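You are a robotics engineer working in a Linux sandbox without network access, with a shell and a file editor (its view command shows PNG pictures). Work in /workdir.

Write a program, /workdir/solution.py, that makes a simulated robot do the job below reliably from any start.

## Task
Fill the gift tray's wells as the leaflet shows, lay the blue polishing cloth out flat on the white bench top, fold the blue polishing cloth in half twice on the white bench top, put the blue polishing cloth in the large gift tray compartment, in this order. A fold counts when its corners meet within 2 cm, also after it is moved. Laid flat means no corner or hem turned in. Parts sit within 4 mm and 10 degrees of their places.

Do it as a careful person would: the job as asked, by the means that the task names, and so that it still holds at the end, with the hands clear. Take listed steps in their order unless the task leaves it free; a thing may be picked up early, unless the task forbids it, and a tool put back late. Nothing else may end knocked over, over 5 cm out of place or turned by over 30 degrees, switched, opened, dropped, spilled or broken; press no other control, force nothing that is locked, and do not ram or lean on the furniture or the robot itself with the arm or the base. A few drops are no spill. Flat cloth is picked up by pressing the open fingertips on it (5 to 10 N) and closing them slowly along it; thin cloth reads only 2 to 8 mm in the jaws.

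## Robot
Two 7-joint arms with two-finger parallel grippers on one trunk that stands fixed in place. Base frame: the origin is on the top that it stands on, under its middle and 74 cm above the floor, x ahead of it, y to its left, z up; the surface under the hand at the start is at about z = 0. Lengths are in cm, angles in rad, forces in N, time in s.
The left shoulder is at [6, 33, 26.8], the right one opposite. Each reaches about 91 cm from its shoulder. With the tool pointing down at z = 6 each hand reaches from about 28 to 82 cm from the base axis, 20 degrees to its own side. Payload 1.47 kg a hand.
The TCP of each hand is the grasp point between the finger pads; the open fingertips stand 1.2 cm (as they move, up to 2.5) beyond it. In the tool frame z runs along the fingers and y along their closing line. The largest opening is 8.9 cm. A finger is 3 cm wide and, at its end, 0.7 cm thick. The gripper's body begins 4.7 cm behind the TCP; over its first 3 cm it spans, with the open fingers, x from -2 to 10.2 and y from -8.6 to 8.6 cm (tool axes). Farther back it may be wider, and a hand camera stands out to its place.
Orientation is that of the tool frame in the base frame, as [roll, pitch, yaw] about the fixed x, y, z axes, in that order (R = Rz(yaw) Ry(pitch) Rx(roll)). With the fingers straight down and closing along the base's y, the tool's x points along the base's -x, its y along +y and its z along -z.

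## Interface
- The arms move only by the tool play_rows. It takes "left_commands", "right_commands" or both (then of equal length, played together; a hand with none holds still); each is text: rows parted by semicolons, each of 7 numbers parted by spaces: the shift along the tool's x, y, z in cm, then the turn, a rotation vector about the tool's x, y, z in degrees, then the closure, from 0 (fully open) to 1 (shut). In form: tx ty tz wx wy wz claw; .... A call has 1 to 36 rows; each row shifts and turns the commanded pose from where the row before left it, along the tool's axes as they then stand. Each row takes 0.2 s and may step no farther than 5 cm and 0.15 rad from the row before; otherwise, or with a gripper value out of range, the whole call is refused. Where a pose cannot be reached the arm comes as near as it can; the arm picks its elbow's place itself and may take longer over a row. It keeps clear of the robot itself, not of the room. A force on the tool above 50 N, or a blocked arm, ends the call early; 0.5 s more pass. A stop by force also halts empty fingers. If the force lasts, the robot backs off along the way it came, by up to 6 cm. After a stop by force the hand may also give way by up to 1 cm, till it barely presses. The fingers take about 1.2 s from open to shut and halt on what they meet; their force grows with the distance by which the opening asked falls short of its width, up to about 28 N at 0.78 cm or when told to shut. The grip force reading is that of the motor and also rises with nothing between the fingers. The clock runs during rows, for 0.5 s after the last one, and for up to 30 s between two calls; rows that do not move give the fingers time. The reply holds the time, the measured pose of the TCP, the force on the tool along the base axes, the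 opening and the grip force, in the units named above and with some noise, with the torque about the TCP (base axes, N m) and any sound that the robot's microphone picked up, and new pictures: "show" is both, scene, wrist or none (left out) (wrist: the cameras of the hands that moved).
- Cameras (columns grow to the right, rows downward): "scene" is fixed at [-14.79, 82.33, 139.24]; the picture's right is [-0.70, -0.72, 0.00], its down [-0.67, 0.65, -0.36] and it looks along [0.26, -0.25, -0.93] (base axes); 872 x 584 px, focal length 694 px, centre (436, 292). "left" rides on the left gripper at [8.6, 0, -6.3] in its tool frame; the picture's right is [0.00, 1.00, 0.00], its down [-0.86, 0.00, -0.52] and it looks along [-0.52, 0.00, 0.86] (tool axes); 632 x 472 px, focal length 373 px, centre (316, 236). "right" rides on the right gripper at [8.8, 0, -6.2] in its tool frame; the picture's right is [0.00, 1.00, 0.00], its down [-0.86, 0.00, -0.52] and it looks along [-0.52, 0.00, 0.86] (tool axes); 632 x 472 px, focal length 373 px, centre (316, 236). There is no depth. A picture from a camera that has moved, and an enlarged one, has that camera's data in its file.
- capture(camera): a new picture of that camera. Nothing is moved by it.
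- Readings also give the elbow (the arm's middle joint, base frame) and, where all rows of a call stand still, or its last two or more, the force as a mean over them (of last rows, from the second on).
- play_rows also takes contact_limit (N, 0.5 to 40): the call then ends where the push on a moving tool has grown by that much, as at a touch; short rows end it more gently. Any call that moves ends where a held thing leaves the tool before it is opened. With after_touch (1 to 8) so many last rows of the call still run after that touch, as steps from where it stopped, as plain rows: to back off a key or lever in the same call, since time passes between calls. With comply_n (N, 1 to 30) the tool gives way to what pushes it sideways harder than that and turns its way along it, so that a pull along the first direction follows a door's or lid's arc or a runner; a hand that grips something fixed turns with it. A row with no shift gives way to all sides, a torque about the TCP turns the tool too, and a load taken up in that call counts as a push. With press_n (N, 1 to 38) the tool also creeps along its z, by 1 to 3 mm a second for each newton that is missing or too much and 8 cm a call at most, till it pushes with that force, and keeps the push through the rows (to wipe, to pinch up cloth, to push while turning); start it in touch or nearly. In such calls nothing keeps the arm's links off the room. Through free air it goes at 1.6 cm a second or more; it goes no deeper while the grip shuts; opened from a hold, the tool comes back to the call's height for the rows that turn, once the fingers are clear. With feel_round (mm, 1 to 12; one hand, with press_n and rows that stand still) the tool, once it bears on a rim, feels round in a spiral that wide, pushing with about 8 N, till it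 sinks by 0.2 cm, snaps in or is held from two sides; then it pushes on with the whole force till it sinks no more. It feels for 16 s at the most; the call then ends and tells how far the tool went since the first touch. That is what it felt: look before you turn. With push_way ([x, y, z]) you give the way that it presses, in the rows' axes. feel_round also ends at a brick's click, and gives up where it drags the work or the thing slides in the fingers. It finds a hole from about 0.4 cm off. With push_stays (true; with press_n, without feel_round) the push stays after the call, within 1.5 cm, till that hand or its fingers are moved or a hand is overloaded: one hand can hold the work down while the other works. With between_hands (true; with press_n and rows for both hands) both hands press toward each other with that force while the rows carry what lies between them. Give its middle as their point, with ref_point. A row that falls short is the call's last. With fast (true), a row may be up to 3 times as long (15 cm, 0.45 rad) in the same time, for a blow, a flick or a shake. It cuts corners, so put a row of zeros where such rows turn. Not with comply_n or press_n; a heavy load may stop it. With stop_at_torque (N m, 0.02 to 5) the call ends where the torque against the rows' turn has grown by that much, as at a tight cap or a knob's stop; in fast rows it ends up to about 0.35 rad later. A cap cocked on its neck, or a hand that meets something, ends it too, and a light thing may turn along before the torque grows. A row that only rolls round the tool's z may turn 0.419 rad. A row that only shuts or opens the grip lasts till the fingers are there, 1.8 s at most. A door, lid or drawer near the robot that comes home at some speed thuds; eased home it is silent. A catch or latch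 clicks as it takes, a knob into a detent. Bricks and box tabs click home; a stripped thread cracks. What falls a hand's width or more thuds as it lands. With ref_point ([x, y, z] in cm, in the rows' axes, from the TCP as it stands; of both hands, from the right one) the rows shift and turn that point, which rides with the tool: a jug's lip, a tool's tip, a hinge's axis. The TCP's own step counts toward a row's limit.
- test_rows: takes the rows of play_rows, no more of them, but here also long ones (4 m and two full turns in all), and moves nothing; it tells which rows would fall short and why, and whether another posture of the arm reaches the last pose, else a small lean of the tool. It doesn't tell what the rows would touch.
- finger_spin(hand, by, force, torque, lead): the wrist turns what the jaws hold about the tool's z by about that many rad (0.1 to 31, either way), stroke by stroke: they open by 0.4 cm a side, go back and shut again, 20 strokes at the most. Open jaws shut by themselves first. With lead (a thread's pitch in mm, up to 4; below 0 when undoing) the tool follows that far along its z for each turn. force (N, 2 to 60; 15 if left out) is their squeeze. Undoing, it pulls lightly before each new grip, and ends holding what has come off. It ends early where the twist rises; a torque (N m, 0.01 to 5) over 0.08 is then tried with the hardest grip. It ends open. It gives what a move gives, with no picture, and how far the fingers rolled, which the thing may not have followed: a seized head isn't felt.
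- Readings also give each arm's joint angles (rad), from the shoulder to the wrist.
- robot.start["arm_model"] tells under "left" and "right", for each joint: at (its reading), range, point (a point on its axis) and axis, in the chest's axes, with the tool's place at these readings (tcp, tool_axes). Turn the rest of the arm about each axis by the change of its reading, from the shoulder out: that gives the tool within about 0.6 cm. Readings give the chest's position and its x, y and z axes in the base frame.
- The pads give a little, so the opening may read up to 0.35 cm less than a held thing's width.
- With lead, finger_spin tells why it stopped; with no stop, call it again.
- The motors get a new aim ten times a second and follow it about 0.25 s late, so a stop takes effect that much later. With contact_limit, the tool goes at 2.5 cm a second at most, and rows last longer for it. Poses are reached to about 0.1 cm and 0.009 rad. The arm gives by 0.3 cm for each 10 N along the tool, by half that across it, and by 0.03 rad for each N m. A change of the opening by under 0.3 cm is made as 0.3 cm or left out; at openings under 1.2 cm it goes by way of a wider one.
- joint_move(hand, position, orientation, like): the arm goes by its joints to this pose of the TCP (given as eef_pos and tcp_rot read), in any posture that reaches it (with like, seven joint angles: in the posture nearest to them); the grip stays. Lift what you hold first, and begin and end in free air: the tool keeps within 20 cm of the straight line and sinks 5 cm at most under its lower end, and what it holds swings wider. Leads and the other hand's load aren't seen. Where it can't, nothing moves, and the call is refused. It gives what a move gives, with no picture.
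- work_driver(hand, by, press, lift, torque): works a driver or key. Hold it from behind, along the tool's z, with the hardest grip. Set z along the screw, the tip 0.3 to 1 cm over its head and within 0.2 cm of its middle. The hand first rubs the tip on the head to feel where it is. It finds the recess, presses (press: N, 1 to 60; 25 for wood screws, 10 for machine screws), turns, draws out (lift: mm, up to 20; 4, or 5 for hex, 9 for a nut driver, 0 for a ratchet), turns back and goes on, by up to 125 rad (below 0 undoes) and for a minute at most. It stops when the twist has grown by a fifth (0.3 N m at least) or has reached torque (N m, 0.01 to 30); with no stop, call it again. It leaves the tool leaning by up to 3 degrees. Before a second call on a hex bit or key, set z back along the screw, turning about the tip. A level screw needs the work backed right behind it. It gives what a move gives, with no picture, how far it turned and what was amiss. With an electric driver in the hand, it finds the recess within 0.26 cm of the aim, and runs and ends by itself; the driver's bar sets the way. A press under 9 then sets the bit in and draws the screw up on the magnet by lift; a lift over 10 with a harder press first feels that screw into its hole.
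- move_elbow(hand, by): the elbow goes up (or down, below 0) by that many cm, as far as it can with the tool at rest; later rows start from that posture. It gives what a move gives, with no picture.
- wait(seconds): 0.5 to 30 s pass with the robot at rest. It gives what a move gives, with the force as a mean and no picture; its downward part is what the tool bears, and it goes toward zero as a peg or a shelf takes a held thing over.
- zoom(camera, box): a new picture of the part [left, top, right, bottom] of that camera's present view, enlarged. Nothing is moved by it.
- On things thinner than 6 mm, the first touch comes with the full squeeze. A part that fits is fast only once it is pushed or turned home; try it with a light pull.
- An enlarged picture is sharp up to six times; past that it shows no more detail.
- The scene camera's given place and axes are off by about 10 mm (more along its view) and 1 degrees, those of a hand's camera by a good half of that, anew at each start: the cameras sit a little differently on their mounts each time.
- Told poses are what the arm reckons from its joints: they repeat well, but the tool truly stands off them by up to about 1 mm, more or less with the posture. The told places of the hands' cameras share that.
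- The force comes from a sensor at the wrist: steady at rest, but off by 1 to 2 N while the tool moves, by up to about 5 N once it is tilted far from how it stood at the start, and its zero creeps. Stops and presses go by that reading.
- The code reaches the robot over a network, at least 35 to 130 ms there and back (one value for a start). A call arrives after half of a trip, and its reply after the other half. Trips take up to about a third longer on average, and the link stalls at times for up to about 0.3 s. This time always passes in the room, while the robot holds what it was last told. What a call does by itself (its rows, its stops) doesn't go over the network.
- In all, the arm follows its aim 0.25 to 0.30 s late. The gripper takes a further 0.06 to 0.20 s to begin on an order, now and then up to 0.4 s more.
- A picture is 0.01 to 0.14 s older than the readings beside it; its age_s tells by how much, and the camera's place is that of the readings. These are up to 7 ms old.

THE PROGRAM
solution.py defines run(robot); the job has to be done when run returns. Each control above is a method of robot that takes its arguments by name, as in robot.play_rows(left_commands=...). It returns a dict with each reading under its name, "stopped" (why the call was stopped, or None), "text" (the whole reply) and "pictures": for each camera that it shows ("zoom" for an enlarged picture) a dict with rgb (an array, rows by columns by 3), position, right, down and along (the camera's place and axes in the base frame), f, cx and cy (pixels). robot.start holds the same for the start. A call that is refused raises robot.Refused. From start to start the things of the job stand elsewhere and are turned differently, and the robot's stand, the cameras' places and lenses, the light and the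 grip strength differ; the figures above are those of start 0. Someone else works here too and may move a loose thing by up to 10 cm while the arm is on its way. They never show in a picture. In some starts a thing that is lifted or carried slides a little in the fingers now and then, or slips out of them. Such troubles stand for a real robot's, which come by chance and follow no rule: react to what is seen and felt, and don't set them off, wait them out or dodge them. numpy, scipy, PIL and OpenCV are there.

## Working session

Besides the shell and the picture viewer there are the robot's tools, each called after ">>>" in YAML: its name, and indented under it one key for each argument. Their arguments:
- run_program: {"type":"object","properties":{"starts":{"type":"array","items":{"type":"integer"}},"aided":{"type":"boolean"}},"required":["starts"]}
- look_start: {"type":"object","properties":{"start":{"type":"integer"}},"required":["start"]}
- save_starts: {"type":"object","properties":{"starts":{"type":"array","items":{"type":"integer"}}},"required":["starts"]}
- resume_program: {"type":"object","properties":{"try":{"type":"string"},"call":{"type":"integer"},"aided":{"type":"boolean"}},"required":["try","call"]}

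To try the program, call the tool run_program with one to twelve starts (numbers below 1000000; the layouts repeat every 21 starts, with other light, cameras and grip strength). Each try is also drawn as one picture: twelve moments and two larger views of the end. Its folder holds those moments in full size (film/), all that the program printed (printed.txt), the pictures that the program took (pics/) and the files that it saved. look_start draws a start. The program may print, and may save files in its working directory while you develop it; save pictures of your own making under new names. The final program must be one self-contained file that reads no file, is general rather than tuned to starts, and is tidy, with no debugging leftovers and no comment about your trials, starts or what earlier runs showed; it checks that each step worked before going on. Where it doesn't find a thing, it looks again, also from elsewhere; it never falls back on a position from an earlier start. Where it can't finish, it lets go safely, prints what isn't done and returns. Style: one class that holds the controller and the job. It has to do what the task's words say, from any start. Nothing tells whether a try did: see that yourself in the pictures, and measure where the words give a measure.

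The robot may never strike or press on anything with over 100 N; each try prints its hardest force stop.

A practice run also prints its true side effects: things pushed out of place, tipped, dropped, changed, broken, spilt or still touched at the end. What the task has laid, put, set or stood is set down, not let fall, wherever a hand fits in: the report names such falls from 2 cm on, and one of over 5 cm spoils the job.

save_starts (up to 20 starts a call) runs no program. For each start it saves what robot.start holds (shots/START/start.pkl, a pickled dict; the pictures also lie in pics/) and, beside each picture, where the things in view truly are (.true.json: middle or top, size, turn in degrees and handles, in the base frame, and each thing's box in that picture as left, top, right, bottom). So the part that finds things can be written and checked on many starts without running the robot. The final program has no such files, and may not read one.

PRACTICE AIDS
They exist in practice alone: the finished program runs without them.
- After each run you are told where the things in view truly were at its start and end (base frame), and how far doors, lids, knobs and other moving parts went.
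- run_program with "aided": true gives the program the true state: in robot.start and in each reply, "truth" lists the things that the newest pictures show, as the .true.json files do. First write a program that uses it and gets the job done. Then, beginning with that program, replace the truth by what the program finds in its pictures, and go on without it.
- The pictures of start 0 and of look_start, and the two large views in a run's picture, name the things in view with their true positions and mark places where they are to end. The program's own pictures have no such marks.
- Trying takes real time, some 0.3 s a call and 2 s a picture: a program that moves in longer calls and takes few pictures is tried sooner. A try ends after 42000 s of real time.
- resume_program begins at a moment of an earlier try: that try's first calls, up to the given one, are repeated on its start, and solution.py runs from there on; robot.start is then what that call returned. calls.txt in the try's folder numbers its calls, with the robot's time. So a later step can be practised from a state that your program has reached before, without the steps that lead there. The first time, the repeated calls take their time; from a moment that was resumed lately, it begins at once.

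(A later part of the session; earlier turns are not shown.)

```bash
cd /workdir && cat src/60_cloth.py
```

```text
    # ------------------------------------------------------------------ handling cloth

    def see_cloth(self, hand=LEFT, whole=True, first=()):
        """The cloth's shape, from as many views as it takes to see some or the whole of it."""
        known, cloth = 0, None
        self.go_home(hand)
        for view in self.look_from(hand, np.array([*first, *LOOKOUTS[hand]], float)):
            cells, places = cloth_cells(view)
            known = np.where(known == 0, np.sign(cells), known)
            mask = largest_patch(cv2.morphologyEx(np.uint8(known > 0), cv2.MORPH_OPEN, np.ones((3, 3))))
            unseen = (cv2.dilate(mask, np.ones((9, 9))) > 0) & cv2.erode(np.uint8(known == 0), np.ones((3, 3)))
            cloth = shape_of(mask, places) if mask.sum() > 3000 else None
            if cloth and not (whole and unseen.any()):
                break
        self.go_home(hand)
        if cloth is None:
            raise RuntimeError("the cloth wasn't found")
        return cloth

    def tips(self, hand):
        """The hand's pose, with the place of its shut fingertips for that of the TCP."""
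        pose = self.pose(hand)
        return np.r_[pose[:3] + fingertip(0.2) * axes_of(pose)[:, 2], pose[3:]]

    def steer(self, hands, waypoints, step=2.5, opening=None):
        """Lead the fingertips through waypoints (one per hand in each), turning and leaning the wrists as the room demands."""
        def rated(tips):
            poses = [[tip_pose(tip, max(tip[2], 0.1 + 0.025 * length(tip[4:])), tip[3], tip[4:], opening or self.width(hand))
                      for hand, tip in zip(hands, pair)] for pair in tips]
            paths = dict(zip(hands, self.steps([np.array([*map(self.pose, hands)]), *np.array(poses)], step).swapaxes(0, 1)))
            margins = self.margins(paths, opening)
            cost = (np.maximum(0.4 - margins, 0) ** 2).sum() + 0.01 * abs(tips - waypoints).sum()
            return SimpleNamespace(tips=tips, paths=paths, cost=cost, least=margins.min())

        best = rated(np.array(waypoints))
        for _ in range(400):
            if best.least > 0:
                break
            tips = best.tips.copy()
            tips[self.random.integers(len(tips)), self.random.integers(len(hands)), 3:] += self.random.normal(0, [2, 4, 4])
            best = min(best, rated(tips), key=lambda option: option.cost)
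        if best.least < -0.8:
            raise RuntimeError("no room to move the cloth")
        self.follow(best.paths, opening)

    def touch_down(self, tips, yaws, depth, opening, stroke, hover=4.5):
        """Set the fingertips on tips of the cloth, the inner finger this deep in, with room for an inward stroke."""
        ways = {}
        for hand, tip in tips.items():
            inward = toward(tip.inward)
            xy = tip.xy + (depth - opening / 2) * inward
            lows = [self.unwound(hand, tip_pose(xy, 0.9, tip.inward + turn, width=opening)) for turn in (-90, 90, -100, -110, -70)]
            plans = [[tip_pose(xy, hover, low[3], low[4:] + lean, opening), low, shifted(low, stroke * inward, -0.7)]
                     for low in lows for lean in [(0, 0), (-12, 0), (-22, 4), (9, -5)]]
            costs = [abs(wrap(low[3] - yaws[hand])) / 30 + abs(wrap(low[3] - tip.inward, 90)) / 10 for _, low, _ in plans]
            ways[hand] = self.best_way(hand, plans, opening, costs=np.array(costs), least=-0.7)[:2]
            self.travel(hand, ways[hand][0], opening)
        self.play({hand: np.linspace(*way, int(1.6 * hover))[1:] for hand, way in ways.items()}, contact_limit=4)
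        self.play({hand: np.linspace(way[1], shifted(way[1], z=-1.5), 6) for hand, way in ways.items()}, contact_limit=3)

    def pinch(self, spots, opening, sweep):
        """Press on the bench and close the fingers slowly, moving inward by this share of what they close."""
        openings = np.r_[[opening] * 3, np.arange(opening, 1.1, -0.4), 0, 0, 0]
        sweeps = sweep * (opening - np.r_[opening, openings[:-1]])
        self.play({hand: [shifted(self.pose(hand), by * toward(spot.inward)) for by in sweeps] for hand, spot in spots.items()},
                  openings, press_n=8)
        return self.holds_cloth(spots)

    def bite(self, tips, yaws, depth=3.3, hover=4.5):
        """Pinch up the very edge of the cloth: the outer finger sweeps it against the inner.

        Tells whether all hands hold some; if not, all let go again.
        """
        opening = depth + 1.3
        self.touch_down(tips, yaws, depth, opening, opening / 2, hover)
        if self.pinch(tips, opening, 0.5):
            return True
        self.lay_edge({hand: tip.inward + 180 for hand, tip in tips.items()})
        return False

    def holds_cloth(self, hands):
        return min(map(self.width, hands)) > 0.08

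    def lift_off(self, hands):
        """Raise the fingers, leaning the wrists homeward and so away from the sill."""
        starts = {hand: self.tips(hand) for hand in hands}
        self.steer(hands, [[pose_at(start, max(z, start[2]), start[3], start[4:] + lean * unit(HOME[hand][:2] - start[:2]))
                            for hand, start in starts.items()] for z, lean in [(1.5, 0), (2.5, 10), (5.0, 18)]])

    def lay_edge(self, outwards):
        """Let go of the tips and nudge them over outward, then stroke out the crease that the pinch has left."""
        starts = {hand: self.tips(hand) for hand in outwards}
        self.play({hand: [self.pose(hand)] * 2 for hand in outwards}, 4.0)
        self.steer(outwards, [[pose_at(starts[hand][:2] + out * toward(way), z, starts[hand][3]) for hand, way in outwards.items()]
                              for out, z in [(2.5, 1.3), (2.5, 2.0), (-1.5, 2.0)]], 0.8)
        with suppress(RuntimeError):
            self.stroke({hand: SimpleNamespace(xy=starts[hand][:2] + 3.8 * toward(way), inward=way + 180) for hand, way in outwards.items()})
        self.lift_off(outwards)

    def stroke(self, tips, depth=6.0):
        """Hold the cloth down with the inner finger while the outer one, opening, skims over the tip."""
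        openings = np.r_[[1.3] * 5, np.arange(1.3, depth + 0.5, 0.4), [depth + 0.5] * 3]
        asides, paths = np.array([0, 3, -3, 6, -6]), {}
        for hand, tip in tips.items():
            inward, yaw = toward(tip.inward), self.pose(hand)[3]
            ways = [[tip_pose(tip.xy + (depth - opening / 2) * inward, z, yaw + wrap(tip.inward + 90 - yaw, 180),
                              turned([np.degrees(0.25 / (opening + 0.7)), aside], tip.inward), opening)
                     for z, opening in [(1.6, 1.3), (0.75, 1.3), *((0.35, opening) for opening in openings)]] for aside in asides]
            paths[hand] = self.best_way(hand, ways, 4.0, costs=0.5 * abs(asides), least=-0.7)
        self.follow({hand: [*np.linspace(self.pose(hand), path[0], 6), *np.linspace(*path[:2], 4)] for hand, path in paths.items()}, 1.3)
        self.play({hand: path[2:] for hand, path in paths.items()}, openings, press_n=4)

    def release(self, hands):
        self.play({hand: [self.pose(hand)] for hand in hands}, 4.5)
        self.lift_off(hands)

    # ------------------------------------------------------------------ spreading the cloth

    @staticmethod
    def abreast(along, z, apart, yaws, splay=0.0, back=0.0):
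        """Fingertip poses side by side in the lane, with yaws counted from it and the wrists leaning apart and back."""
        middle = min(0.0, 12 - apart / 2) * (along > 0)
        return [pose_at(in_lane(along, middle + side * apart / 2), z, LANE[2] + yaw, turned([-back, side * splay], LANE[2]))
                for side, yaw in zip(SIDE.values(), yaws)]

    def hands_apart(self):
        return length(self.tips(LEFT)[:3] - self.tips(RIGHT)[:3])

    def hang(self, yaws, most):
        """Lift the cloth over the near end of the lane and draw it taut, this far at most. Gives its width there."""
        apart = np.clip(self.hands_apart() - 3, 17.0, 20.0)
        lift = [[raised(self.tips(hand), 3.0) for hand in SIDE], self.abreast(-7, 14, apart, yaws, 20)]
        self.steer(SIDE, lift * (self.tips(LEFT)[2] < 14).item() + [self.abreast(-16, 29, apart, yaws, 30)])
        for hand in SIDE:
            if self.twist(hand) > 0.9:
                self.now.update(self.robot.move_elbow(hand=hand, by=30))
        way, gains = toward(LANE[2] + 90), np.arange(0.0, (most - apart) / 2, 0.2)
        taut = self.play({hand: [shifted(self.pose(hand), SIDE[hand] * gain * way) for gain in gains] for hand in SIDE}, contact_limit=2.0)
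        if not self.holds_cloth(SIDE):
            raise RuntimeError("the cloth slipped out of the fingers")
        return self.hands_apart() - 1.0 * taut

    def draw_out(self, cloth):
        """Let the cloth hang from one tip and lay it out lengthwise, so that a corner trails behind."""
        tips = [tip_of(cloth, cloth.outline @ toward(angle)) for angle in range(0, 360, 30)]
        tips.sort(key=lambda tip: max(0, abs(length(tip.xy - SHOULDER[LEFT][:2]) - 33) - 9) - length(tip.xy - cloth.middle) + self.random.normal())
        self.travel(RIGHT, PARKED)
        for tip in tips:
            with suppress(RuntimeError):
                self.bite({LEFT: tip}, {LEFT: -120}, hover=7.5)
                break
        if self.opening[LEFT] > 0:
            raise RuntimeError("the cloth couldn't be pinched")
        yaw = LANE[2] - 70
        self.steer([LEFT], [[raised(self.tips(LEFT), 9)], [pose_at((31, 37), 42, yaw)], [pose_at((30, 6), 42, yaw)]], 3.5)
        self.steer([LEFT], [[pose_at(xy, z, yaw)] for xy, z in [((30, 9), 36), ((32, 42), 4), ((32.5, 48), 1)]])

    def take_trailing_corner(self, hand, yaw, depths, reach):
        for depth in depths:
            cloth = self.see_cloth(hand, whole=False)
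            if self.bite({hand: tip_of(cloth, reach(cloth.outline))}, {hand: yaw}, depth, 6.0):
                return
        raise RuntimeError("a corner of the cloth couldn't be pinched")

    def lay_by_hem(self, hanging=(-90, -90), landing=(-45, -135)):
        """With two neighbouring corners in hand, let the cloth hang and lay it down the lane."""
        apart = self.hang(hanging, 26.0)
        way = [(-14, 26, 0, 30), (-9, 22, 0, 30), (0, 12, 0.25, 25), (7, 5, 0.7, 12), (10.8, 2, 1, 0)]
        self.steer(SIDE, [self.abreast(along, z, apart - share, np.add(hanging, share * np.subtract(landing, hanging)), splay)
                          for along, z, share, splay in way])
        self.lay_edge({hand: LANE[2] + yaw + 90 for hand, yaw in zip(SIDE, landing)})

    def open_out(self, cloth):
        """Find two neighbouring corners by letting the cloth hang, and lay it out from them.

        Hung from any point, its lowest point is a corner; hung from both, it is a neighbour of that corner.
        """
        self.draw_out(cloth)
        self.take_trailing_corner(RIGHT, -10, (3.5, 4.2, 4.9), lambda outline: length(outline - self.tips(LEFT)[:2]))
        yaws = (-70, -160)
        apart = self.hang(yaws, 29.0)
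        self.steer(SIDE, [self.abreast(along, z, apart, yaws, splay, back)
                          for along, z, splay, back in [(-15, 20, 25, 0), (1, 7, 10, 10), (14, 1, 0, 20)]])
        self.release([LEFT])
        self.take_trailing_corner(LEFT, LANE[2] - 90, (3.3, 3.8, 4.4), lambda outline: -outline @ toward(LANE[2]))
        self.lay_by_hem((-90, -215), (-45, -235))

    def stand_back(self):
        """Lay any cloth that is held down the lane, and go home."""
        holding = [hand for hand in SIDE if self.opening[hand] == 0]
        if any(self.tips(hand)[2] > 4 for hand in holding):
            ends = dict(zip(SIDE, self.abreast(9, 2, np.clip(self.hands_apart() - 2, 17, 24), (-70, -130))))
            self.steer(holding, [[ends[hand] for hand in holding]])
        if holding:
            self.release(holding)
        low = [hand for hand in SIDE if self.tips(hand)[2] < 3.0]
        if low:
            self.lift_off(low)
        for hand in (RIGHT, LEFT):
            self.go_home(hand)

    def lay_again(self, cloth):
        """Take the two near corners, which trailed last time, and lay the cloth out from them."""
        corners = {hand: corner_flaw(cloth, tip.inward + 180, 1.5) for hand, tip in zip(SIDE, corners_of(cloth)[:1:-1])}
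        if self.bite(corners, {hand: LANE[2] - 90 - 45 * SIDE[hand] for hand in SIDE}):
            self.lay_by_hem()

    @contextmanager
    def hand_at(self, hand, flaw):
        """Bring a hand in low from the middle of the lane, so as to pass under the sill, and take it back the same way."""
        self.go_home(OTHER[hand])
        if self.twist(hand) > 0.7:
            self.go_home(hand)
        hub, start, end = in_lane(-1.5), *(flaw.xy + inside * toward(flaw.inward) for inside in (7.7, 3.0))
        stops = [(xy, z, lean_to_reach(xy) * (hand == LEFT)) for xy, z in [(hub, 4), (hub, 2), (start, 1), (end, 0)]]
        yaws = [self.unwound(hand, pose_at(start, 0, flaw.inward + turn))[3] for turn in (-90, 90)]
        above = self.best_way(hand, [[tip_pose(xy, z, yaw, lean) for xy, z, lean in stops] for yaw in yaws], 1.3)[0]
        self.travel(hand, above, 1.3)
        way = [[pose_at(hub, 2.4, above[3])], [pose_at(start, 2.0, above[3], stops[2][2])]]
        self.steer([hand], way)
        try:
            yield
        finally:
            self.steer([hand], [*way[::-1], [pose_at(hub, 5.0, above[3], 18 * unit(HOME[hand][:2] - hub))]], opening=1.3)

    def stroke_out(self, hand, flaw):
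        """Unroll a flap that lies on top of the cloth, or as much of it as the fingers span."""
        self.stroke({hand: SimpleNamespace(xy=flaw.xy + max(0, 2 * flaw.lack - 6.6) * toward(flaw.inward), inward=flaw.inward)}, 8.3)
        self.steer([hand], [[raised(self.tips(hand), 2.9)]])

    def smooth_hems(self, cloth):
        """Stroke each turned-in hem of the opened cloth for as long as that helps. Gives its new shape."""
        for turn in (0, 90, -90):
            before = np.inf
            while cloth.area > 0.8 * CLOTH_SIDE ** 2:
                flaws = hem_flaws(cloth, turn)
                lack = sum(flaw.lack for flaw in flaws)
                if not 0 < lack < 0.75 * before:
                    break
                for flaw in flaws:
                    hand = RIGHT if max(flaw.xy + 4 * toward(flaw.inward)) < 30 else LEFT
                    with suppress(RuntimeError), self.hand_at(hand, flaw):
                        self.stroke_out(hand, flaw)
                self.stand_back()
                before, cloth = lack, self.see_cloth()
        return cloth

    def along_diagonal(self, corner, places, opening=None):
        """Lead the left fingertips, closing along a corner's diagonal, through places of [depth, height] on it."""
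        yaw = self.pose(LEFT)[3] + wrap(corner.inward + 90 - self.pose(LEFT)[3], 180)
        spots = [(corner.xy + depth * toward(corner.inward), z) for depth, z in places]
        self.steer([LEFT], [[pose_at(xy, z, yaw, lean_to_reach(xy))] for xy, z in spots], 1.2, opening)

    def see_corner(self, corner):
        """Look at a corner from close by: across its tip for what it lacks, and from farther in for the tip's height."""
        sights = []
        for depth in (3.0, 0.4):
            self.along_diagonal(corner, [(corner.lack + depth, 2.3)] * 2, 7.5)
            view = self.look(LEFT)
            cells, places = top_view(view, view.blue * view.clear, self.pose(LEFT)[:2], 7, 0.0, 0.05)
            mask = largest_patch(cv2.morphologyEx(np.uint8(cells > 0.15), cv2.MORPH_OPEN, np.ones((3, 3))))
            if not mask.any():
                raise RuntimeError("the cloth's corner wasn't where it had been seen")
            seen = corner_flaw(shape_of(mask, places), corner.inward + 180)
            sights.append([seen.xy @ toward(seen.inward) + seen.lack, view.origin[:2] @ toward(seen.inward)])
        parallax, baseline = np.diff(sights, axis=0)[0]
        seen.height = view.origin[2] * parallax / max(parallax - baseline, 1.0)
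        return seen

    def uncurl(self, corner):
        """Take a raised tip by its faces and turn it over like a page, which bends its crease the other way."""
        depth = np.interp(corner.lack, [1.1, 2.0], [0.3, 1.6])
        self.along_diagonal(corner, [(depth, 2.3)] * 4 + [(depth, 0.6)], 3.4)
        openings = np.r_[np.arange(3.4, 1.1, -0.4), 0, 0, 0]
        sweeps = 1.7 - np.r_[3.4, openings[:-1]] / 2
        self.play({LEFT: [shifted(self.pose(LEFT), by * toward(corner.inward)) for by in sweeps]}, openings)
        if self.holds_cloth([LEFT]):
            self.along_diagonal(corner, [(3, 2), (10, 2.4), *[(11, 0.5)] * 3, (10, 2.4), (3, 2), (2.2, 1.6)])
        self.grip(LEFT, 3.4)
        self.along_diagonal(corner, [(2.2, 2.3)])

    def sharpen(self, corner, most, highest):
        """Stroke out a turned corner and uncurl a raised one. Tells whether its lack and height end within these bounds."""
        corner.height = 0.0
        with suppress(RuntimeError), self.hand_at(LEFT, corner):
            corner = self.see_corner(corner)
            for _ in range(3):
                before = corner.lack
                if corner.lack > (1.35 if corner.height > 0.75 else 0.85):
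                    self.stroke_out(LEFT, corner)
                    corner = self.see_corner(corner)
                if corner.lack < 2.2 and corner.height > min(highest, np.interp(corner.lack, [0.3, 0.75], [1.7, 0.75])):
                    self.uncurl(corner)
                    corner = self.see_corner(corner)
                if corner.lack > before - 0.15:
                    break
        return corner.lack < most and corner.height < highest

    def fold_reach(self, frame):
        """How far from the flat cloth's middle the left hand has room to pinch it for the fold; None if it has none."""
        for reach in self.fold_grips[0] - np.array([0.0, 0.7, 1.4]):
            pinch = tip_pose(frame.middle + turned([0, reach], frame.heading), 0.2, frame.heading - 90)
            if self.margin({LEFT: [pinch, pinch]}, 4.0) > 0.2:
                return reach
        return None

    def lies_flat(self, cloth, tolerance):
        """Whether the cloth lies square and at its full size in the lane, with room for the hands to fold it."""
        frame = frame_of(cloth)
        lack = max([frame.stray - 1.0, *(flaw.lack for turn in (0, 90, 180, 270) for flaw in hem_flaws(cloth, turn))])
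        in_place = length(frame.middle - LANE[:2]) < 5.0 and self.fold_reach(frame) is not None
        return in_place and lack < tolerance + 0.6 and frame.skew < 2.2

    def finish_off(self, cloth, tolerance):
        """Put right the hems and corners of the opened cloth. Tells whether it then lies flat."""
        cloth = self.smooth_hems(cloth)
        left, right = corners_of(cloth)[:2]
        corners = [corner_flaw(cloth, heading(left.xy - right.xy) + turn) for turn in (-45, -135, 45, 135)]
        # The near corners have to lie the lower, since they are drawn over the bench in the fold.
        return (all([self.sharpen(corner, tolerance + 0.15, tolerance + 1.0) for corner in corners[:2]])
                and self.lies_flat(self.see_cloth(), tolerance)
                and all(self.sharpen(corner, tolerance, tolerance + 0.25) for corner in corners[2:]))

    def spread_cloth(self):
        """Work the cloth until it lies flat in the lane, and give its frame."""
        layings = 0
        for tolerance in self.tolerances:
            self.stand_back()
            cloth = self.see_cloth()
            if cloth.area > 0.8 * CLOTH_SIDE ** 2:
                flat = self.finish_off(cloth, tolerance)
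                self.stand_back()
                cloth = self.see_cloth()
                if flat and self.lies_flat(cloth, tolerance):
                    return frame_of(cloth)
            corners = corners_of(cloth)
            opened = cloth.area > 0.49 * CLOTH_SIDE ** 2 and length(corners[2].xy - corners[3].xy) > 18
            layings = layings + 1 if opened and layings < (9 if cloth.area > 0.9 * CLOTH_SIDE ** 2 else 3) else 0
            try:
                (self.lay_again if layings else self.open_out)(cloth)
            except RuntimeError:
                layings *= 3
        raise RuntimeError("the cloth couldn't be laid flat")
```

```bash
cd /workdir && cat src/30_core.py src/40_look.py
```

```text
class GiftPacker:
    """The two-arm controller and the job. A step that can't go on raises RuntimeError."""

    def __init__(self, robot):
        self.robot = robot
        self.now = dict(robot.start)
        self.opening = {hand: self.now[hand + "_width"] for hand in SHOULDER}
        self.mount = {hand: np.zeros(7) for hand in SHOULDER}
        self.load = {hand: [] for hand in SHOULDER}
        self.white = {}
        self.tray = None
        self.leaflet = None
        self.clutter = {}
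        self.loose = []
        self.filled = set()
        self.done = 0
        self.tolerances = iter(FLAT_TOLERANCES)
        self.fold_grips = list(FOLD_GRIPS)
        self.random = np.random.default_rng(0)

    # ------------------------------------------------------------------ motion

    def pose(self, hand):
        """The measured pose, its yaw counted the way the last joint is wound."""
        axes = Rotation.from_euler("xyz", self.now[hand + "_tcp_rot"]).as_matrix()
        pose = pose_of(self.now[hand + "_eef_pos"], axes)
        spin = np.degrees(self.now[hand + "_joint angles"][6]) * (1 if hand == LEFT else -1)
        near = heading(pose[:2] - SHOULDER[hand][:2]) - 180 + spin
        pose[3] = near + wrap(pose[3] - near)
        return pose

    def width(self, hand):
        return self.now[hand + "_width"]

    def twist(self, hand):
        """How far the upper arm is twisted, in rad."""
        return abs(self.now[hand + "_joint angles"][2])

    @staticmethod
    def unwound(hand, pose):
        """The same pose with the yaw that lies within the last joint's range."""
        middle = heading(pose[:2] - SHOULDER[hand][:2]) - 180
        return pose_at(pose, pose[2], middle + wrap(pose[3] - middle), pose[4:])

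    @staticmethod
    def steps(waypoints, step=4.0, turn=7.5):
        """Poses along straight legs, the first left out. A waypoint may hold a pose per hand."""
        poses = []
        for a, b in zip(waypoints, waypoints[1:]):
            change = np.asarray(b) - a
            count = max(1, np.ceil(length(change[..., :3]).max() / step), np.ceil(length(change[..., 3:]).max() / turn))
            poses.extend(np.linspace(a, b, int(count) + 1)[1:])
        return np.array(poses)

    def room_distance(self, points):
        """Distance from points to the furniture, the robot's columns and the things on the bench."""
        flat = points[..., :2]
        gaps = [BACK_WALL_X - points[..., 0], SIDE_WALL_Y - points[..., 1], box_distance(points, *SILL) - 0.5,
                length(flat) - 4.5]
        girth = np.interp(points[..., 2], [2, 4, 7, 15], [6.8, 5.8, 5.8, 7.3])
        gaps += [np.maximum(length(flat - shoulder[:2]) - girth, points[..., 2] - 30) for shoulder in SHOULDER.values()]
        if self.leaflet is not None:
            local = turned(flat - self.leaflet[:2], -self.leaflet[2])
            face = 0.454 * points[..., 2] - 0.891 * local[..., 0]
            beyond = np.stack([face, abs(local[..., 1]) - 21.0, points[..., 2] - 26.5], -1)
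            gaps.append(box_distance(beyond, -1e3, 0) - 0.3)
        return np.min(gaps, 0)

    def clutter_distance(self, points, ignore=()):
        """Distance from points to the tray and to the loose things, each a set of upright cylinders."""
        gaps = [np.full(points.shape[:-1], 99.0)]
        if self.tray is not None and "tray" not in ignore:
            local = np.dstack([turned(points[..., :2] - self.tray[:2], -self.tray[2]), points[..., 2]])
            gaps.append(box_distance(local, [*-TRAY_HALF, -9], [*TRAY_HALF, TRAY_RIM]))
        upright = [(part.kind, part.xy, part.floor) for part in self.loose if "parts" not in ignore]
        upright += [(WELLS[index].kind, self.on_tray(WELLS[index].xy), TRAY_FLOOR) for index in self.filled]
        cylinders = [[*xy, PARTS[kind].width * (0.62 if kind == "brooch" else 0.5), floor + PARTS[kind].height]
                     for kind, xy, floor in upright]
        cylinders += [row for name, rows in self.clutter.items() if name not in ignore for row in rows]
        if cylinders:
            x, y, radius, height = np.transpose(cylinders)
            low = points[..., 2] < height.max() + 8
            near = points[low][:, None]
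            distance = np.maximum(length(near[..., :2] - np.c_[x, y]) - radius, near[..., 2] - height)
            gaps[0][low] = distance.min(1)
        return np.min(gaps, 0)

    def on_tray(self, local):
        return self.tray[:2] + turned(local, self.tray[2])

    def margins(self, paths, width=None, ignore=()):
        """The room that the arms have at each pose of their paths; below zero it can't be taken."""
        arms = {hand: sweep(hand, self.now[hand + "_joint angles"], paths.get(hand, [self.pose(hand)]),
                            width if width and hand in paths else self.width(hand), self.load[hand]) for hand in SHOULDER}
        left, right = arms.values()
        apart = length(left.centres[:, :, None] - right.centres[:, None]) - left.radii[:, None] - right.radii
        gaps = [apart.min((1, 2))]
        for arm in map(arms.get, paths):
            distance = np.minimum(self.room_distance(arm.centres), self.clutter_distance(arm.centres, ignore))
            sill = (box_distance(arm.centres, *SILL) - arm.radii - 0.5).min(1)
            gaps += [arm.room, (distance - arm.radii).min(1), 3 * sill]
        return np.min(gaps, 0)

    def margin(self, ways, width=None, ignore=()):
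        """The least room along each hand's waypoints, not counting the way to the first."""
        waypoints = np.stack(list(ways.values()), 1)
        lead = self.steps([np.array([self.pose(hand) for hand in ways]), waypoints[0]], 8.0, 25.0)
        poses = np.array([*lead, *self.steps(waypoints, 1.5)])
        return self.margins(dict(zip(ways, poses.swapaxes(0, 1))), width, ignore)[len(lead) - 1:].min()

    def play(self, paths, openings=None, **options):
        """Run the hands through equally many poses. Tells whether the rows were stopped."""
        rows = {}
        for hand, poses in paths.items():
            poses = np.vstack([self.pose(hand), poses])
            axes = axes_of(poses)
            shifts = np.einsum("nij,ni->nj", axes[:-1], np.diff(poses[:, :3], axis=0))
            turns = Rotation.from_matrix(axes[:-1].transpose(0, 2, 1) @ axes[1:]).as_rotvec(degrees=True)
            asked = np.broadcast_to(self.opening[hand] if openings is None else openings, len(shifts))
            self.opening[hand] = asked[-1]
            table = np.c_[shifts, turns, np.clip(1 - asked / OPEN, 0, 1)]
            rows[hand + "_commands"] = [" ".join(f"{value:.4f}" for value in row) for row in table]
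        for first in range(0, len(shifts), 36):
            commands = {key: ";".join(lines[first:first + 36]) for key, lines in rows.items()}
            self.now.update(self.robot.play_rows(**commands, **options))
            if self.now["stopped"]:
                return True
        return False

    def follow(self, paths, openings=None):
        """Play paths that should meet nothing, and check that the hands arrived. Cloth may drop off open fingers."""
        while self.play(paths, openings):
            if "left the tool" not in self.now["stopped"] or any(self.load[hand] or self.opening[hand] == 0 for hand in paths):
                raise RuntimeError(self.now["stopped"])
            passed = sum(length(np.array(poses) - self.pose(hand)) for hand, poses in paths.items()).argmin()
            paths = {hand: poses[passed:] for hand, poses in paths.items()}
        for hand, poses in paths.items():
            if length(self.pose(hand)[:3] - poses[-1][:3]) > 1.5:
                raise RuntimeError(f"the {hand} hand fell short of its goal")

    def move(self, hand, *waypoints, step=3.0, opening=None):
        self.follow({hand: self.steps([self.pose(hand), *waypoints], step)}, opening)

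    def grip(self, hand, opening, rows=1, **options):
        openings = np.linspace(self.opening[hand], opening, rows + 1)[1:]
        self.play({hand: np.tile(self.pose(hand), (rows, 1))}, openings, **options)

    def rest(self, seconds=0.5):
        self.now.update(self.robot.wait(seconds=seconds))

    def route(self, hand, goal, width, ignore=()):
        """Waypoints through free air: the plainest way if it is clear, else one bent until it is."""
        start, base = self.pose(hand), SHOULDER[hand][:2]

        def rated(vias):
            margins = self.margins({hand: self.steps([start, start, *vias, goal], 1.5)}, width, ignore)
            ramp = 0.12 * np.arange(len(margins)) - 0.4
            wanted = np.minimum(1.2, np.minimum(margins[0] + ramp, max(margins[-1], 0.3) + ramp[::-1]))
            return SimpleNamespace(vias=vias, lack=(np.maximum(wanted - margins, 0) ** 2).sum(),
                                   passable=margins.min() > min(-0.3, margins[0] - 0.2, max(margins[-1], -0.7) - 0.1))

        bearing = (heading(start[:2] - base) + heading(goal[:2] - base)) / 2
        hub = base + 29.0 * toward(bearing) if hand == LEFT else [28.0, (start[1] + goal[1]) / 2]
        aside = turned(unit(goal[:2] - start[:2]), 90)
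        plain = [[]] + [[shifted((start + goal) / 2, by * aside)] for by in (5, -5, 10, -10)]
        for z in sorted({max(start[2], goal[2], floor) for floor in (0.0, 10.5, 14.0, 22.0, 30.0)}):
            plain += [[raised(start, z), raised(goal, z)],
                      [raised(start, z), pose_at(hub, z, (start[3] + goal[3]) / 2), raised(goal, z)]]
        plain += [[raised(start, max(start[2], 12)), pose_at(hub, 18, (start[3] + goal[3]) / 2), raised(goal, max(goal[2], 12))]]
        best = None
        for option in map(rated, plain):
            if best is None or option.lack < best.lack:
                best = option
            if best.lack < 0.05:
                break
        for _ in range(400):
            if best.lack < 0.05:
                break
            vias = np.array(best.vias) if len(best.vias) else np.linspace(start, goal, 5)[1:-1]
            vias[self.random.integers(len(vias))] += self.random.normal(0, [2, 2, 2.5, 10, 6, 6]) * self.random.uniform(0.3, 1.5)
            vias[:, 2] = np.maximum(vias[:, 2], min(start[2], goal[2]))
            best = min(best, rated(vias), key=lambda option: option.lack)
        if best.lack >= 0.05 and not best.passable:
            raise RuntimeError(f"no clear way for the {hand} hand")
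        return [*best.vias, goal]

    def travel(self, hand, goal, opening=None, ignore=(), step=4.5):
        way = self.route(hand, goal, self.width(hand) if opening is None else opening, ignore)
        self.move(hand, *way, step=step, opening=opening)

    def go_home(self, hand):
        """Go to the waiting place and there undo the twist that the upper arm has gathered."""
        home = HOME[hand]
        if length(self.pose(hand) - home) > 1.5:
            self.travel(hand, home)
        if self.twist(hand) > 0.2:
            joints = [np.radians(heading(home[:2] - SHOULDER[hand][:2])) * JOINT_SENSE[hand][0], -0.3, 0.0, 2.3, 0.0, 1.1, 0.0]
            self.now.update(self.robot.joint_move(
                hand=hand, position=home[:3].tolist(), orientation=Rotation.from_matrix(axes_of(home)).as_euler("xyz").tolist(),
                like=sweep(hand, joints, np.tile(home, (3, 1)), OPEN, []).joints.tolist()))

    # ------------------------------------------------------------------ seeing

    def view_of(self, hand, picture):
        """A picture's camera, its colour contrasts and the pixels that the fingers leave clear."""
        image = cv2.GaussianBlur(picture["rgb"].astype(np.float32), (0, 0), 0.8)
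        grey = image.min(2)
        white = self.white.setdefault(hand, np.median(image[grey > np.percentile(grey, 60)], 0))
        r, g, b = (image * white.mean() / white).transpose(2, 0, 1)
        view = SimpleNamespace(
            origin=np.array(picture["position"]), axes=np.array([picture[key] for key in ("right", "down", "along")]).T,
            focal=picture["f"], centre=np.array([picture["cx"], picture["cy"]]), mount=self.mount[hand],
            red=contrast(r, g), yellow=contrast(g, b), blue=contrast(b, r), light=g / np.percentile(grey, 85))
        pose, half, tip = self.pose(hand), self.width(hand) / 2, fingertip(self.width(hand))
        fingers = np.zeros(grey.shape, np.uint8)
        for side in (-1, 1):
            box = [[x, side * (half + y), tip - z] for x in (-1.7, 1.7) for y, z in [(-0.3, -0.3), (1.2, -0.3), (-0.3, 7), (3.5, 6)]]
            corners = to_pixels(view, pose[:3] + box @ axes_of(pose).T)
            cv2.fillConvexPoly(fingers, cv2.convexHull(corners.astype(np.int32)), 1)
        view.clear = fingers == 0
        return view

    def look(self, hand):
        self.rest()
        return self.view_of(hand, self.robot.capture(camera=hand)["pictures"][hand])

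    def calibrate(self, views):
        """Find how the left camera sits on its mount, and the tray, from the wells seen from all sides."""
        sightings = well_sightings(views, self.tray, WELLS)
        if len({id(view) for view, _, _ in sightings}) < 4:
            return False
        fit = robust_fit(lambda x: np.r_[well_errors(sightings, x[:3], x[3:]), 0.05 * x[3:]], np.r_[self.tray, np.zeros(7)])
        if np.percentile(abs(fit.fun), 80) > 0.1:
            return False
        self.tray, self.mount[LEFT][:] = fit.x[:3], fit.x[3:]
        return True

    def track_tray(self, view, well):
        """Set the tray's place right by an empty well. Tells whether that was seen about where it should be."""
        sightings = well_sightings([view], self.tray, [well])
        if not sightings:
            return False
        fit = robust_fit(lambda xy: well_errors(sightings, np.r_[xy, self.tray[2]]), self.tray[:2])
        if np.percentile(abs(fit.fun), 80) > 0.1 or length(fit.x - self.tray[:2]) > 1.5:
            return False
        self.tray[:2] = fit.x
        return True

    def floor_at(self, xy):
        """The height that a part at this place stands on."""
        local = turned(xy - self.tray[:2], -self.tray[2])
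        return TRAY_FLOOR if (abs(local) < TRAY_HALF).all() else 0.0

    def in_sight(self, view, xy):
        """Whether this is a place on the bench that neither the leaflet nor the room hides from the view."""
        return xy[0] > FRONT_EDGE_X and self.room_distance(np.linspace([*xy, 2.2], view.origin, 30)).min() > 0.3

    def green_spots(self, view):
        """The places on the bare bench at which a view shows a ring's green band."""
        bands = [to_level(view, pixels, 2.5) for pixels in outlines(view, np.minimum(-view.red, view.yellow), 0.12, convex=True)]
        spots = [band.mean(0) for band in bands if 4 < area(band) < 25]
        return [xy for xy in spots if self.in_sight(view, xy) and self.floor_at(xy) == 0]

    def parts_in(self, view, kinds):
        """The upright parts of these kinds that a view shows, on the bench or the tray."""
        found = []
        for kind in kinds:
            shape = PARTS[kind]
            for pixels in outlines(view, *part_colour(view, kind), convex=kind != "phial"):
                flat = to_level(view, pixels, 2.2)
                xy = flat.mean(0)
                if not (self.in_sight(view, xy) and 0.12 < area(flat) / shape.width ** 2 < 2.0 and stands_out(view, kind, pixels)):
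                    continue
                z = self.floor_at(xy)
                fit = robust_fit(lambda place: part_errors(view, shape, pixels, place, z), xy)
                error = np.percentile(abs(fit.fun), 75)
                if error < 0.13 + 0.001 * length([*xy, 2.2] - view.origin):
                    turn = brooch_heading(view, fit.x, z) if kind == "brooch" else None
                    found.append(SimpleNamespace(kind=kind, xy=fit.x, floor=z, turn=turn))
        return found

    def take_stock(self, view):
        """Note the parts in view as seated or loose. Gives the loose ones."""
        fresh = []
        for part in self.parts_in(view, {well.kind for index, well in enumerate(WELLS) if index not in self.filled}):
            seats = {index for index, well in enumerate(WELLS)
                     if well.kind == part.kind and length(self.on_tray(well.xy) - part.xy) < 0.45}
            self.filled |= seats
            if all(length(self.on_tray(WELLS[index].xy) - part.xy) > 2.0 for index in self.filled):
                fresh.append(part)
        # A glint of gold on a larger part can pass for a thimble.
        larger = [part for part in fresh + self.loose if part.kind != "thimble"]
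        fresh = [part for part in fresh if part.kind != "thimble" or all(length(part.xy - other.xy) > 2.4 for other in larger)]
        self.loose = fresh + [old for old in self.loose if all(length(old.xy - new.xy) > 2.0 for new in fresh)]
        return fresh
```

```bash
cd /workdir && cat dev/ds.py && cat tmp/t4.py && cat dev/sz.py && cat dev/pv.py && ls runs | tail -70 | tr '\n' ' '
```

```text
exec(open('/workdir/dev/off.py').read())
import re,json
def dataset(pats):
  R=[]
  for f in sorted(sum([glob.glob(f'/workdir/runs/{a}/log.txt') for a in pats],[])):
    L=open(f).read().split('\n'); who=''; r=None; last=None; cap=None
    for l in L:
        if l.startswith('#'):
            who=l
            if ' cap ' in l: cap=f[:-7]+'c%03d.pkl'%int(l.split()[0][1:])
            m=re.search(r' ([lr]) \[([^\]]*)\]',l)
            if m and r is not None:
                p=np.array([float(x) for x in m[2].split()]); p[:3]+=fingertip(0.2)*axes_of(p)[:,2]
                if 'fold_lengthwise>pinch' in l: r['pinch'+m[1]]=p
                if 'fold_across>take_overhang>grip' in l: r['grip']=p; r['gw']=float(l.split('w=')[1].split(',')[0]); r['ngrip']=r.get('ngrip',0)+1
                if 'fold_across>steer' in l: r['end']=p; r['endcall']=int(l.split()[0][1:])
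                if 'lay_in_tray' in l: r['stow']=1
        if l.startswith('SHORT'):
            o=[int(x) for x in re.findall(r'c(\d)',l)]; o=[o[i] for i in (2,1,0,3)]
            sh=np.array([float(x) for x in re.findall(r'c\d (\S+)',l)])[[2,1,0,3]]
            r=dict(name=f.split('runs/')[-1][:-8].replace('start',''),order=o,par=''.join('hs'[i%2] for i in o),flat=last[o],flat_f=cap,short=sh); R.append(r)
        if l.startswith('CLOTH'):
            last=np.array(json.loads(l[6:].split(' open')[0]))
            if r is None: continue
            k=None
            if 'spread_cloth' in who: r=None; continue
            if 'fold_lengthwise' in who: k='lifted' if 'lifted' not in r else 'laid'
            elif 'fold_across>steer' in who: k='held'
            elif 'fold_across>slip_off' in who: k='freed'
            elif 'slide_to' in who: k='edge2' if 'held' in r else 'edge1'
            elif 'see_folded' in who: k='tray' if 'stow' in r else 'bench' if 'held' in r else 'strip'
            if k: r[k]=last[r['order']]; r[k+'_f']=cap
  return [SimpleNamespace(**r) for r in R]
def gap(C): return length(C[:,None]-C).max()
def rt(C,a=0):
    d=turned(C[:,:2]-C[:,:2].mean(0),-a-45); return d[:,0],-d[:,1]
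def modes(C,a=0):
    r,t=rt(C,a); M=np.array([[1,-1,1,-1],[-1,-1,1,1],[1,-1,-1,1]])/2; return np.r_[M@t,M@r]
COL=[(0,0,255),(0,200,0),(255,0,255),(0,255,255)]
def crop(f,C,mid,half,px=320,z=0.3,text=''):
    j,v=restore(f); m=(np.arange(px)+.5)/px*2*half-half
    P_=np.dstack([mid[0]-m[:,None]+0*m, mid[1]-m[None]+0*m[:,None]])
    im=sample(v,v.rgb[...,::-1],at_height(P_,z)); im=(255*(im/im.max())**0.8).astype(np.uint8).copy()
    for c,col in zip(C,COL):
        q=to_level(v,to_pixels(v,c[None]),z)[0]; cv2.circle(im,(int((mid[1]-q[1]+half)/2/half*px),int((mid[0]-q[0]+half)/2/half*px)),2,col,-1)
    cv2.putText(im,text,(3,16),0,0.55,(0,0,255),2); return im
def rawcrop(f,C,size=260,px=320,text=''):
    j,v=restore(f); Q=to_pixels(v,C); q0=np.round(Q.mean(0)); k=px/size
    im=cv2.resize(cv2.getRectSubPix(v.rgb[...,::-1].copy(),(size,size),tuple(q0-.5)),(px,px),interpolation=cv2.INTER_CUBIC); im=(255*(im/im.max())**0.8).astype(np.uint8)
    for q,col in zip(Q,COL): cv2.circle(im,tuple(((q-q0+size/2)*k).astype(int)),2,col,-1)
    cv2.putText(im,text,(3,16),0,0.55,(0,0,255),2); return im
def shape(f):
    j,v=restore(f); cells,places=cloth_cells(v)
    return shape_of(largest_patch(cv2.morphologyEx(np.uint8(cells>0),cv2.MORPH_OPEN,np.ones((3,3)))),places)
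exec(open('/workdir/dev/ds.py').read())
np.set_printoptions(precision=1,floatmode='fixed',sign=' ')
R=[r for r in dataset(['096_*','10[0-5]_*','117_*']) if hasattr(r,'laid')]
for r in sorted(R,key=lambda r:r.par):
    C=r.flat[:,:2]; m=C.mean(0); F=C+unit(C-m)*r.short[:,None]
    v=unit(r.pinchl[:2]-r.pinchr[:2]); h=heading(v)-90
    # near minus far: [along, lateral]; right, left
    def d(C,h): return np.r_[turned((C[0]-C[1])[:2],-h)[::-1],turned((C[3]-C[2])[:2],-h)[::-1]][[0,2,1,3]]
    hs=lambda C:heading((C[2:].mean(0)-C[:2].mean(0))[:2])-90
    s=f'{r.name:7}{r.par} h{h+24:5.1f} ap{length(r.pinchl[:2]-r.pinchr[:2]):.0f} mid {turned((r.pinchl+r.pinchr)[:2]/2-LANE[:2],24)} frame{d(F,h)[:2]} tips{d(C,h)[:2]} lifted{d(r.lifted,-24)[:2]} laid{d(r.laid,-24)}'
    if hasattr(r,'edge1'): s+=f' strip{d(r.strip,-24)} edge{d(r.edge1,hs(r.edge1))}'
    if hasattr(r,'bench'): s+=f' bench{d(r.bench,90)*[1,-1,1,1]}'
    print(s)
exec(open('/workdir/dev/ds.py').read())
np.set_printoptions(precision=1,floatmode='fixed',sign=' ')
# RUNS...: corners in the compartment's frame during the stow
for f in sorted(sum([glob.glob(f'/workdir/runs/{a}/log.txt') for a in sys.argv[2:]],[])):
    s=f.split('start')[-1][:-8]; l=[l for l in open(f if sys.argv[1]=='-' else f'/workdir/runs/{sys.argv[1]}_start{s}/log.txt') if l.startswith('SHORT')]
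    if not l: continue
    order=[int(x) for x in re.findall(r'c(\d)',l[-1])]; order=[order[i] for i in (2,1,0,3)]
    tr=pickle.load(open(max(glob.glob(f[:-7]+'c*.pkl'),key=lambda p:int(p.split('/c')[-1][:-4])),'rb'))['job']['tray']; print(f.split('/')[-2],''.join('hs'[i%2] for i in order))
    for l in open(f):
        if l.startswith('#'):
            who=l.split()[-1] if ' cap ' in l else l.split()[3]
            m=re.search(r' l \[([^\]]*)\]',l)
            if m: p=np.array([float(x) for x in m[1].split()]); p[:3]+=fingertip(0.2)*axes_of(p)[:,2]
        if l.startswith(('FAIL','MARGIN','NOTE')) or l.startswith('    !!') and sys.argv[1]!='-': print(l[:200].rstrip())
        if l.startswith('CLOTH'):
            C=np.array(json.loads(l[6:].split(' open')[0]))[order]
            if gap(C)>9 or 'take_overhang' in who: continue
            if C[:,2].mean()<9 and length(C[:,:2].mean(0)-tr[:2])<13:
                D=turned(C[:,:2]-tr[:2],-tr[2])-COMPARTMENT; h=turned(p[:2]-tr[:2],-tr[2])-COMPARTMENT
                print('  u',D[:,0],'v',D[:,1],'z',C[:,2],'G %.1f'%gap(C),np.r_[h,p[2]] if p[2]<20 else '')
            elif 'slide_to' in who or 'see_folded' in who: D=C[:,:2]-C[:,:2].mean(0); print(' bu',D[:,0],'v',D[:,1],'z',C[:,2],'G %.1f'%gap(C))
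import glob,re,sys,json,numpy as np,pickle
# pre-fold state of each corner (layer order bottom..top) and where it ends in the tray
for pat in sys.argv[1:]:
  for f in sorted(glob.glob(f'/workdir/runs/{pat}/log.txt')):
    L=open(f).read().split('\n'); who=''; rec={}; order=None; seen={}; lays=0; prev=''
    for l in L:
        if l.startswith('#'):
            who=l
        if '= hang' in l: lays+=1
        if l.startswith('CORNER'):
            w=l.split()
            if len(w)>6: seen[int(w[6][1])]=(float(w[3]),float(w[5]),float(w[8]),float(w[12]))
        if l.startswith('SHORT'): order=[int(x) for x in re.findall(r'c(\d)',l)]; order=[order[i] for i in (2,1,0,3)]; rec={}; stow=False; S=dict(seen); n=lays
        if l.startswith('CLOTH') and order:
            C=np.array(json.loads(l[6:].split(' open')[0]))[order]
            if 'lay_in_tray' in who: stow=True
            if 'see_folded' in who: rec['tray' if stow else 'bench']=C
    if 'tray' not in rec: continue
    tr=pickle.load(open(max(glob.glob(f[:-7]+'c*.pkl'),key=lambda p:int(p.split('/c')[-1][:-4])),'rb'))['job']['tray']
    C=rec['tray']; a=np.radians(tr[2]); d=(C[:,:2]-C[:,:2].mean(0))@np.array([[np.cos(a),-np.sin(a)],[np.sin(a),np.cos(a)]])
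    g=lambda C:np.linalg.norm(C[:,None]-C,axis=2).max()
    print(f.split('/')[-2].replace('start',''),'n%2d'%n,''.join('hs'[i%2] for i in order),' '.join('%4.1f/%3.1f'%S.get(i,(9,9,9,9))[2:] for i in order),'u',' '.join('%4.1f'%x for x in d[:,0]),'v',' '.join('%4.1f'%x for x in d[:,1]),'z',' '.join('%.1f'%x for x in C[:,2]),'G %.1f %.1f'%(g(rec['bench']),g(C)))
102_start4 102_start5 102_start6 103_start0 103_start1 103_start10 103_start11 103_start12 103_start14 103_start16 103_start17 103_start3 103_start4 103_start5 103_start6 104_start0 104_start1 104_start10 104_start11 104_start2 104_start3 104_start4 104_start5 104_start6 104_start7 104_start8 104_start9 105_start75 105_start76 105_start77 105_start78 105_start79 105_start80 105_start81 105_start82 105_start83 105_start84 105_start85 105_start86 106_start81 107_start85 108_start85 109_start85 110_start81 111_start85 112_start81 113_start85 114_start81 115_start85 116_start81 117_start87 117_start88 117_start89 117_start90 117_start91 117_start92 117_start93 117_start94 117_start95 117_start96 117_start97 117_start98 118_start85 119_start85 120_start98 121_start98 122_start85 123_start81 124_start81 125_start85 
```

```bash
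cd /workdir && sed -n '/^def top_view/,$p' src/20_vis.py; nproc; free -g
```

```text
def top_view(view, image, middle, half, z, cell=0.2):
    """The image as seen from straight above at the height z, and the place of each of its cells."""
    marks = np.arange(-half, half, cell)
    places = middle + np.dstack(np.meshgrid(marks, marks))
    return sample(view, image, at_height(places, z)), places


def largest_patch(mask):
    count, labels, stats, _ = cv2.connectedComponentsWithStats(np.uint8(mask))
    return np.uint8(labels == 1 + stats[1:, cv2.CC_STAT_AREA].argmax()) if count > 1 else np.uint8(mask)


def heap_cylinders(view, mask, height):
    """Upright cylinders that cover a heap of cloth, which rises from its edges."""
    above, places = top_view(view, mask, view.origin[:2], 45, 1.0, 0.5)
    heap = largest_patch(cv2.morphologyEx(np.uint8(above > 0.5), cv2.MORPH_OPEN, np.ones((3, 3))))
    depth = 0.5 * cv2.distanceTransform(heap, cv2.DIST_L2, 3)[::4, ::4]
    if (depth > 0).sum() < 12:
        return []
    return [[*xy, 1.2, height * min(1.0, 0.1 + inward / 5)] for xy, inward in zip(places[::4, ::4][depth > 0], depth[depth > 0])]


def cloth_cells(view):
    """Cell by cell of the bench: 1 where the view shows blue, -1 where it shows none, else 0."""
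    return top_view(view, np.sign(view.blue - 0.15) * view.clear, [30.0, 42.0], 54, 0.3, 0.12)


def shape_of(mask, places):
    """A patch of cloth as it lies: its outline, its area and points all over it."""
    contour = max(cv2.findContours(mask, cv2.RETR_EXTERNAL, cv2.CHAIN_APPROX_NONE)[0], key=len)
    outline, points = under(places, contour[:, 0]), places[mask > 0]
    return SimpleNamespace(outline=outline, points=points, middle=points.mean(0), area=area(outline))


def tip_of(cloth, reach):
    """The outline's point of greatest reach, and the heading from there into the cloth."""
    xy = cloth.outline[reach.argmax()]
    return SimpleNamespace(xy=xy, inward=heading(cloth.points[length(cloth.points - xy) < 5.0].mean(0) - xy))


def corners_of(cloth, about=LANE[2]):
    """The cloth's four outermost tips: far left, far right, near right, near left."""
    turn = about + wrap(cv2.minAreaRect(np.float32(cloth.outline))[2] - about, 90)
    return [tip_of(cloth, cloth.outline @ toward(turn + angle)) for angle in (45, -45, -135, 135)]


def frame_of(cloth, about=LANE[2]):
    """The quadrilateral along the cloth's four sides, and how far the outline strays from it."""
    tips, lines = np.array([tip.xy for tip in corners_of(cloth, about)]), []
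    for a, b in zip(tips, np.roll(tips, -1, 0)):
        side = cloth.outline[length(cloth.outline - np.linspace(a, b, 25)[3:-3, None]).argmin(1)]
        dx, dy, x, y = cv2.fitLine(np.float32(side), cv2.DIST_L1, 0, 0.01, 0.01).ravel()
        lines.append([dy, -dx, dx * y - dy * x])
    meetings = np.cross(lines, np.roll(lines, 1, 0))
    corners = meetings[:, :2] / (meetings[:, 2:] + 1e-9)
    gaps = length(cloth.outline - np.vstack([corners, resampled(corners, 200)])[:, None])
    return SimpleNamespace(corners=corners, tips=tips, middle=corners.mean(0), sides=length(corners - np.roll(corners, -1, 0)),
                           heading=heading([1, 1, -1, -1] @ corners), skew=np.ptp(length(corners[:2] - corners[2:])),
                           stray=max(gaps.min(0).max(), gaps.min(1).max()))


def hem_flaws(cloth, turn):
    """Where the hem that lies this way is turned in, from its narrow end on: the places to reach, and what it lacks."""
    frame = frame_of(cloth)
    way = frame.heading + turn
    along, across = turned(cloth.outline, -way).T
    _, low, high, _ = np.sort(frame.corners @ toward(way + 90))
    stations = np.linspace(low + 2.2, high - 2.2, 5)
    ends = along[np.argsort(abs(across - stations[:, None]))[:, :16]]
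    lacks, edges = CLOTH_SIDE - np.ptp(ends, axis=1), turned(np.c_[ends.max(1), stations], way)
    lacks *= lacks.min() + ends.max() - ends.max(1) > lacks / 2
    flaws = [SimpleNamespace(xy=edge + lack * toward(way), inward=way + 180, lack=lack) for lack, edge in zip(lacks, edges) if lack > 1.0]
    return flaws[::1 if lacks[0] < lacks[-1] else -1]


def corner_flaw(cloth, way, most=np.inf):
    """The place that the corner pointing this way should reach, and what it lacks: the blunter it is, the wider its end."""
    along, across = turned(cloth.points, -way).T
    end = along > along.max() - 2.0
    lack = min(end.mean() * cloth.area / 4 - 1, most)
    return SimpleNamespace(xy=turned([along.max() + lack, across[end].mean()], way), inward=way + 180, lack=lack)
2
               total        used        free      shared  buff/cache   available
Mem:               3           0           3           0           0           3
Swap:              0           0           0
```

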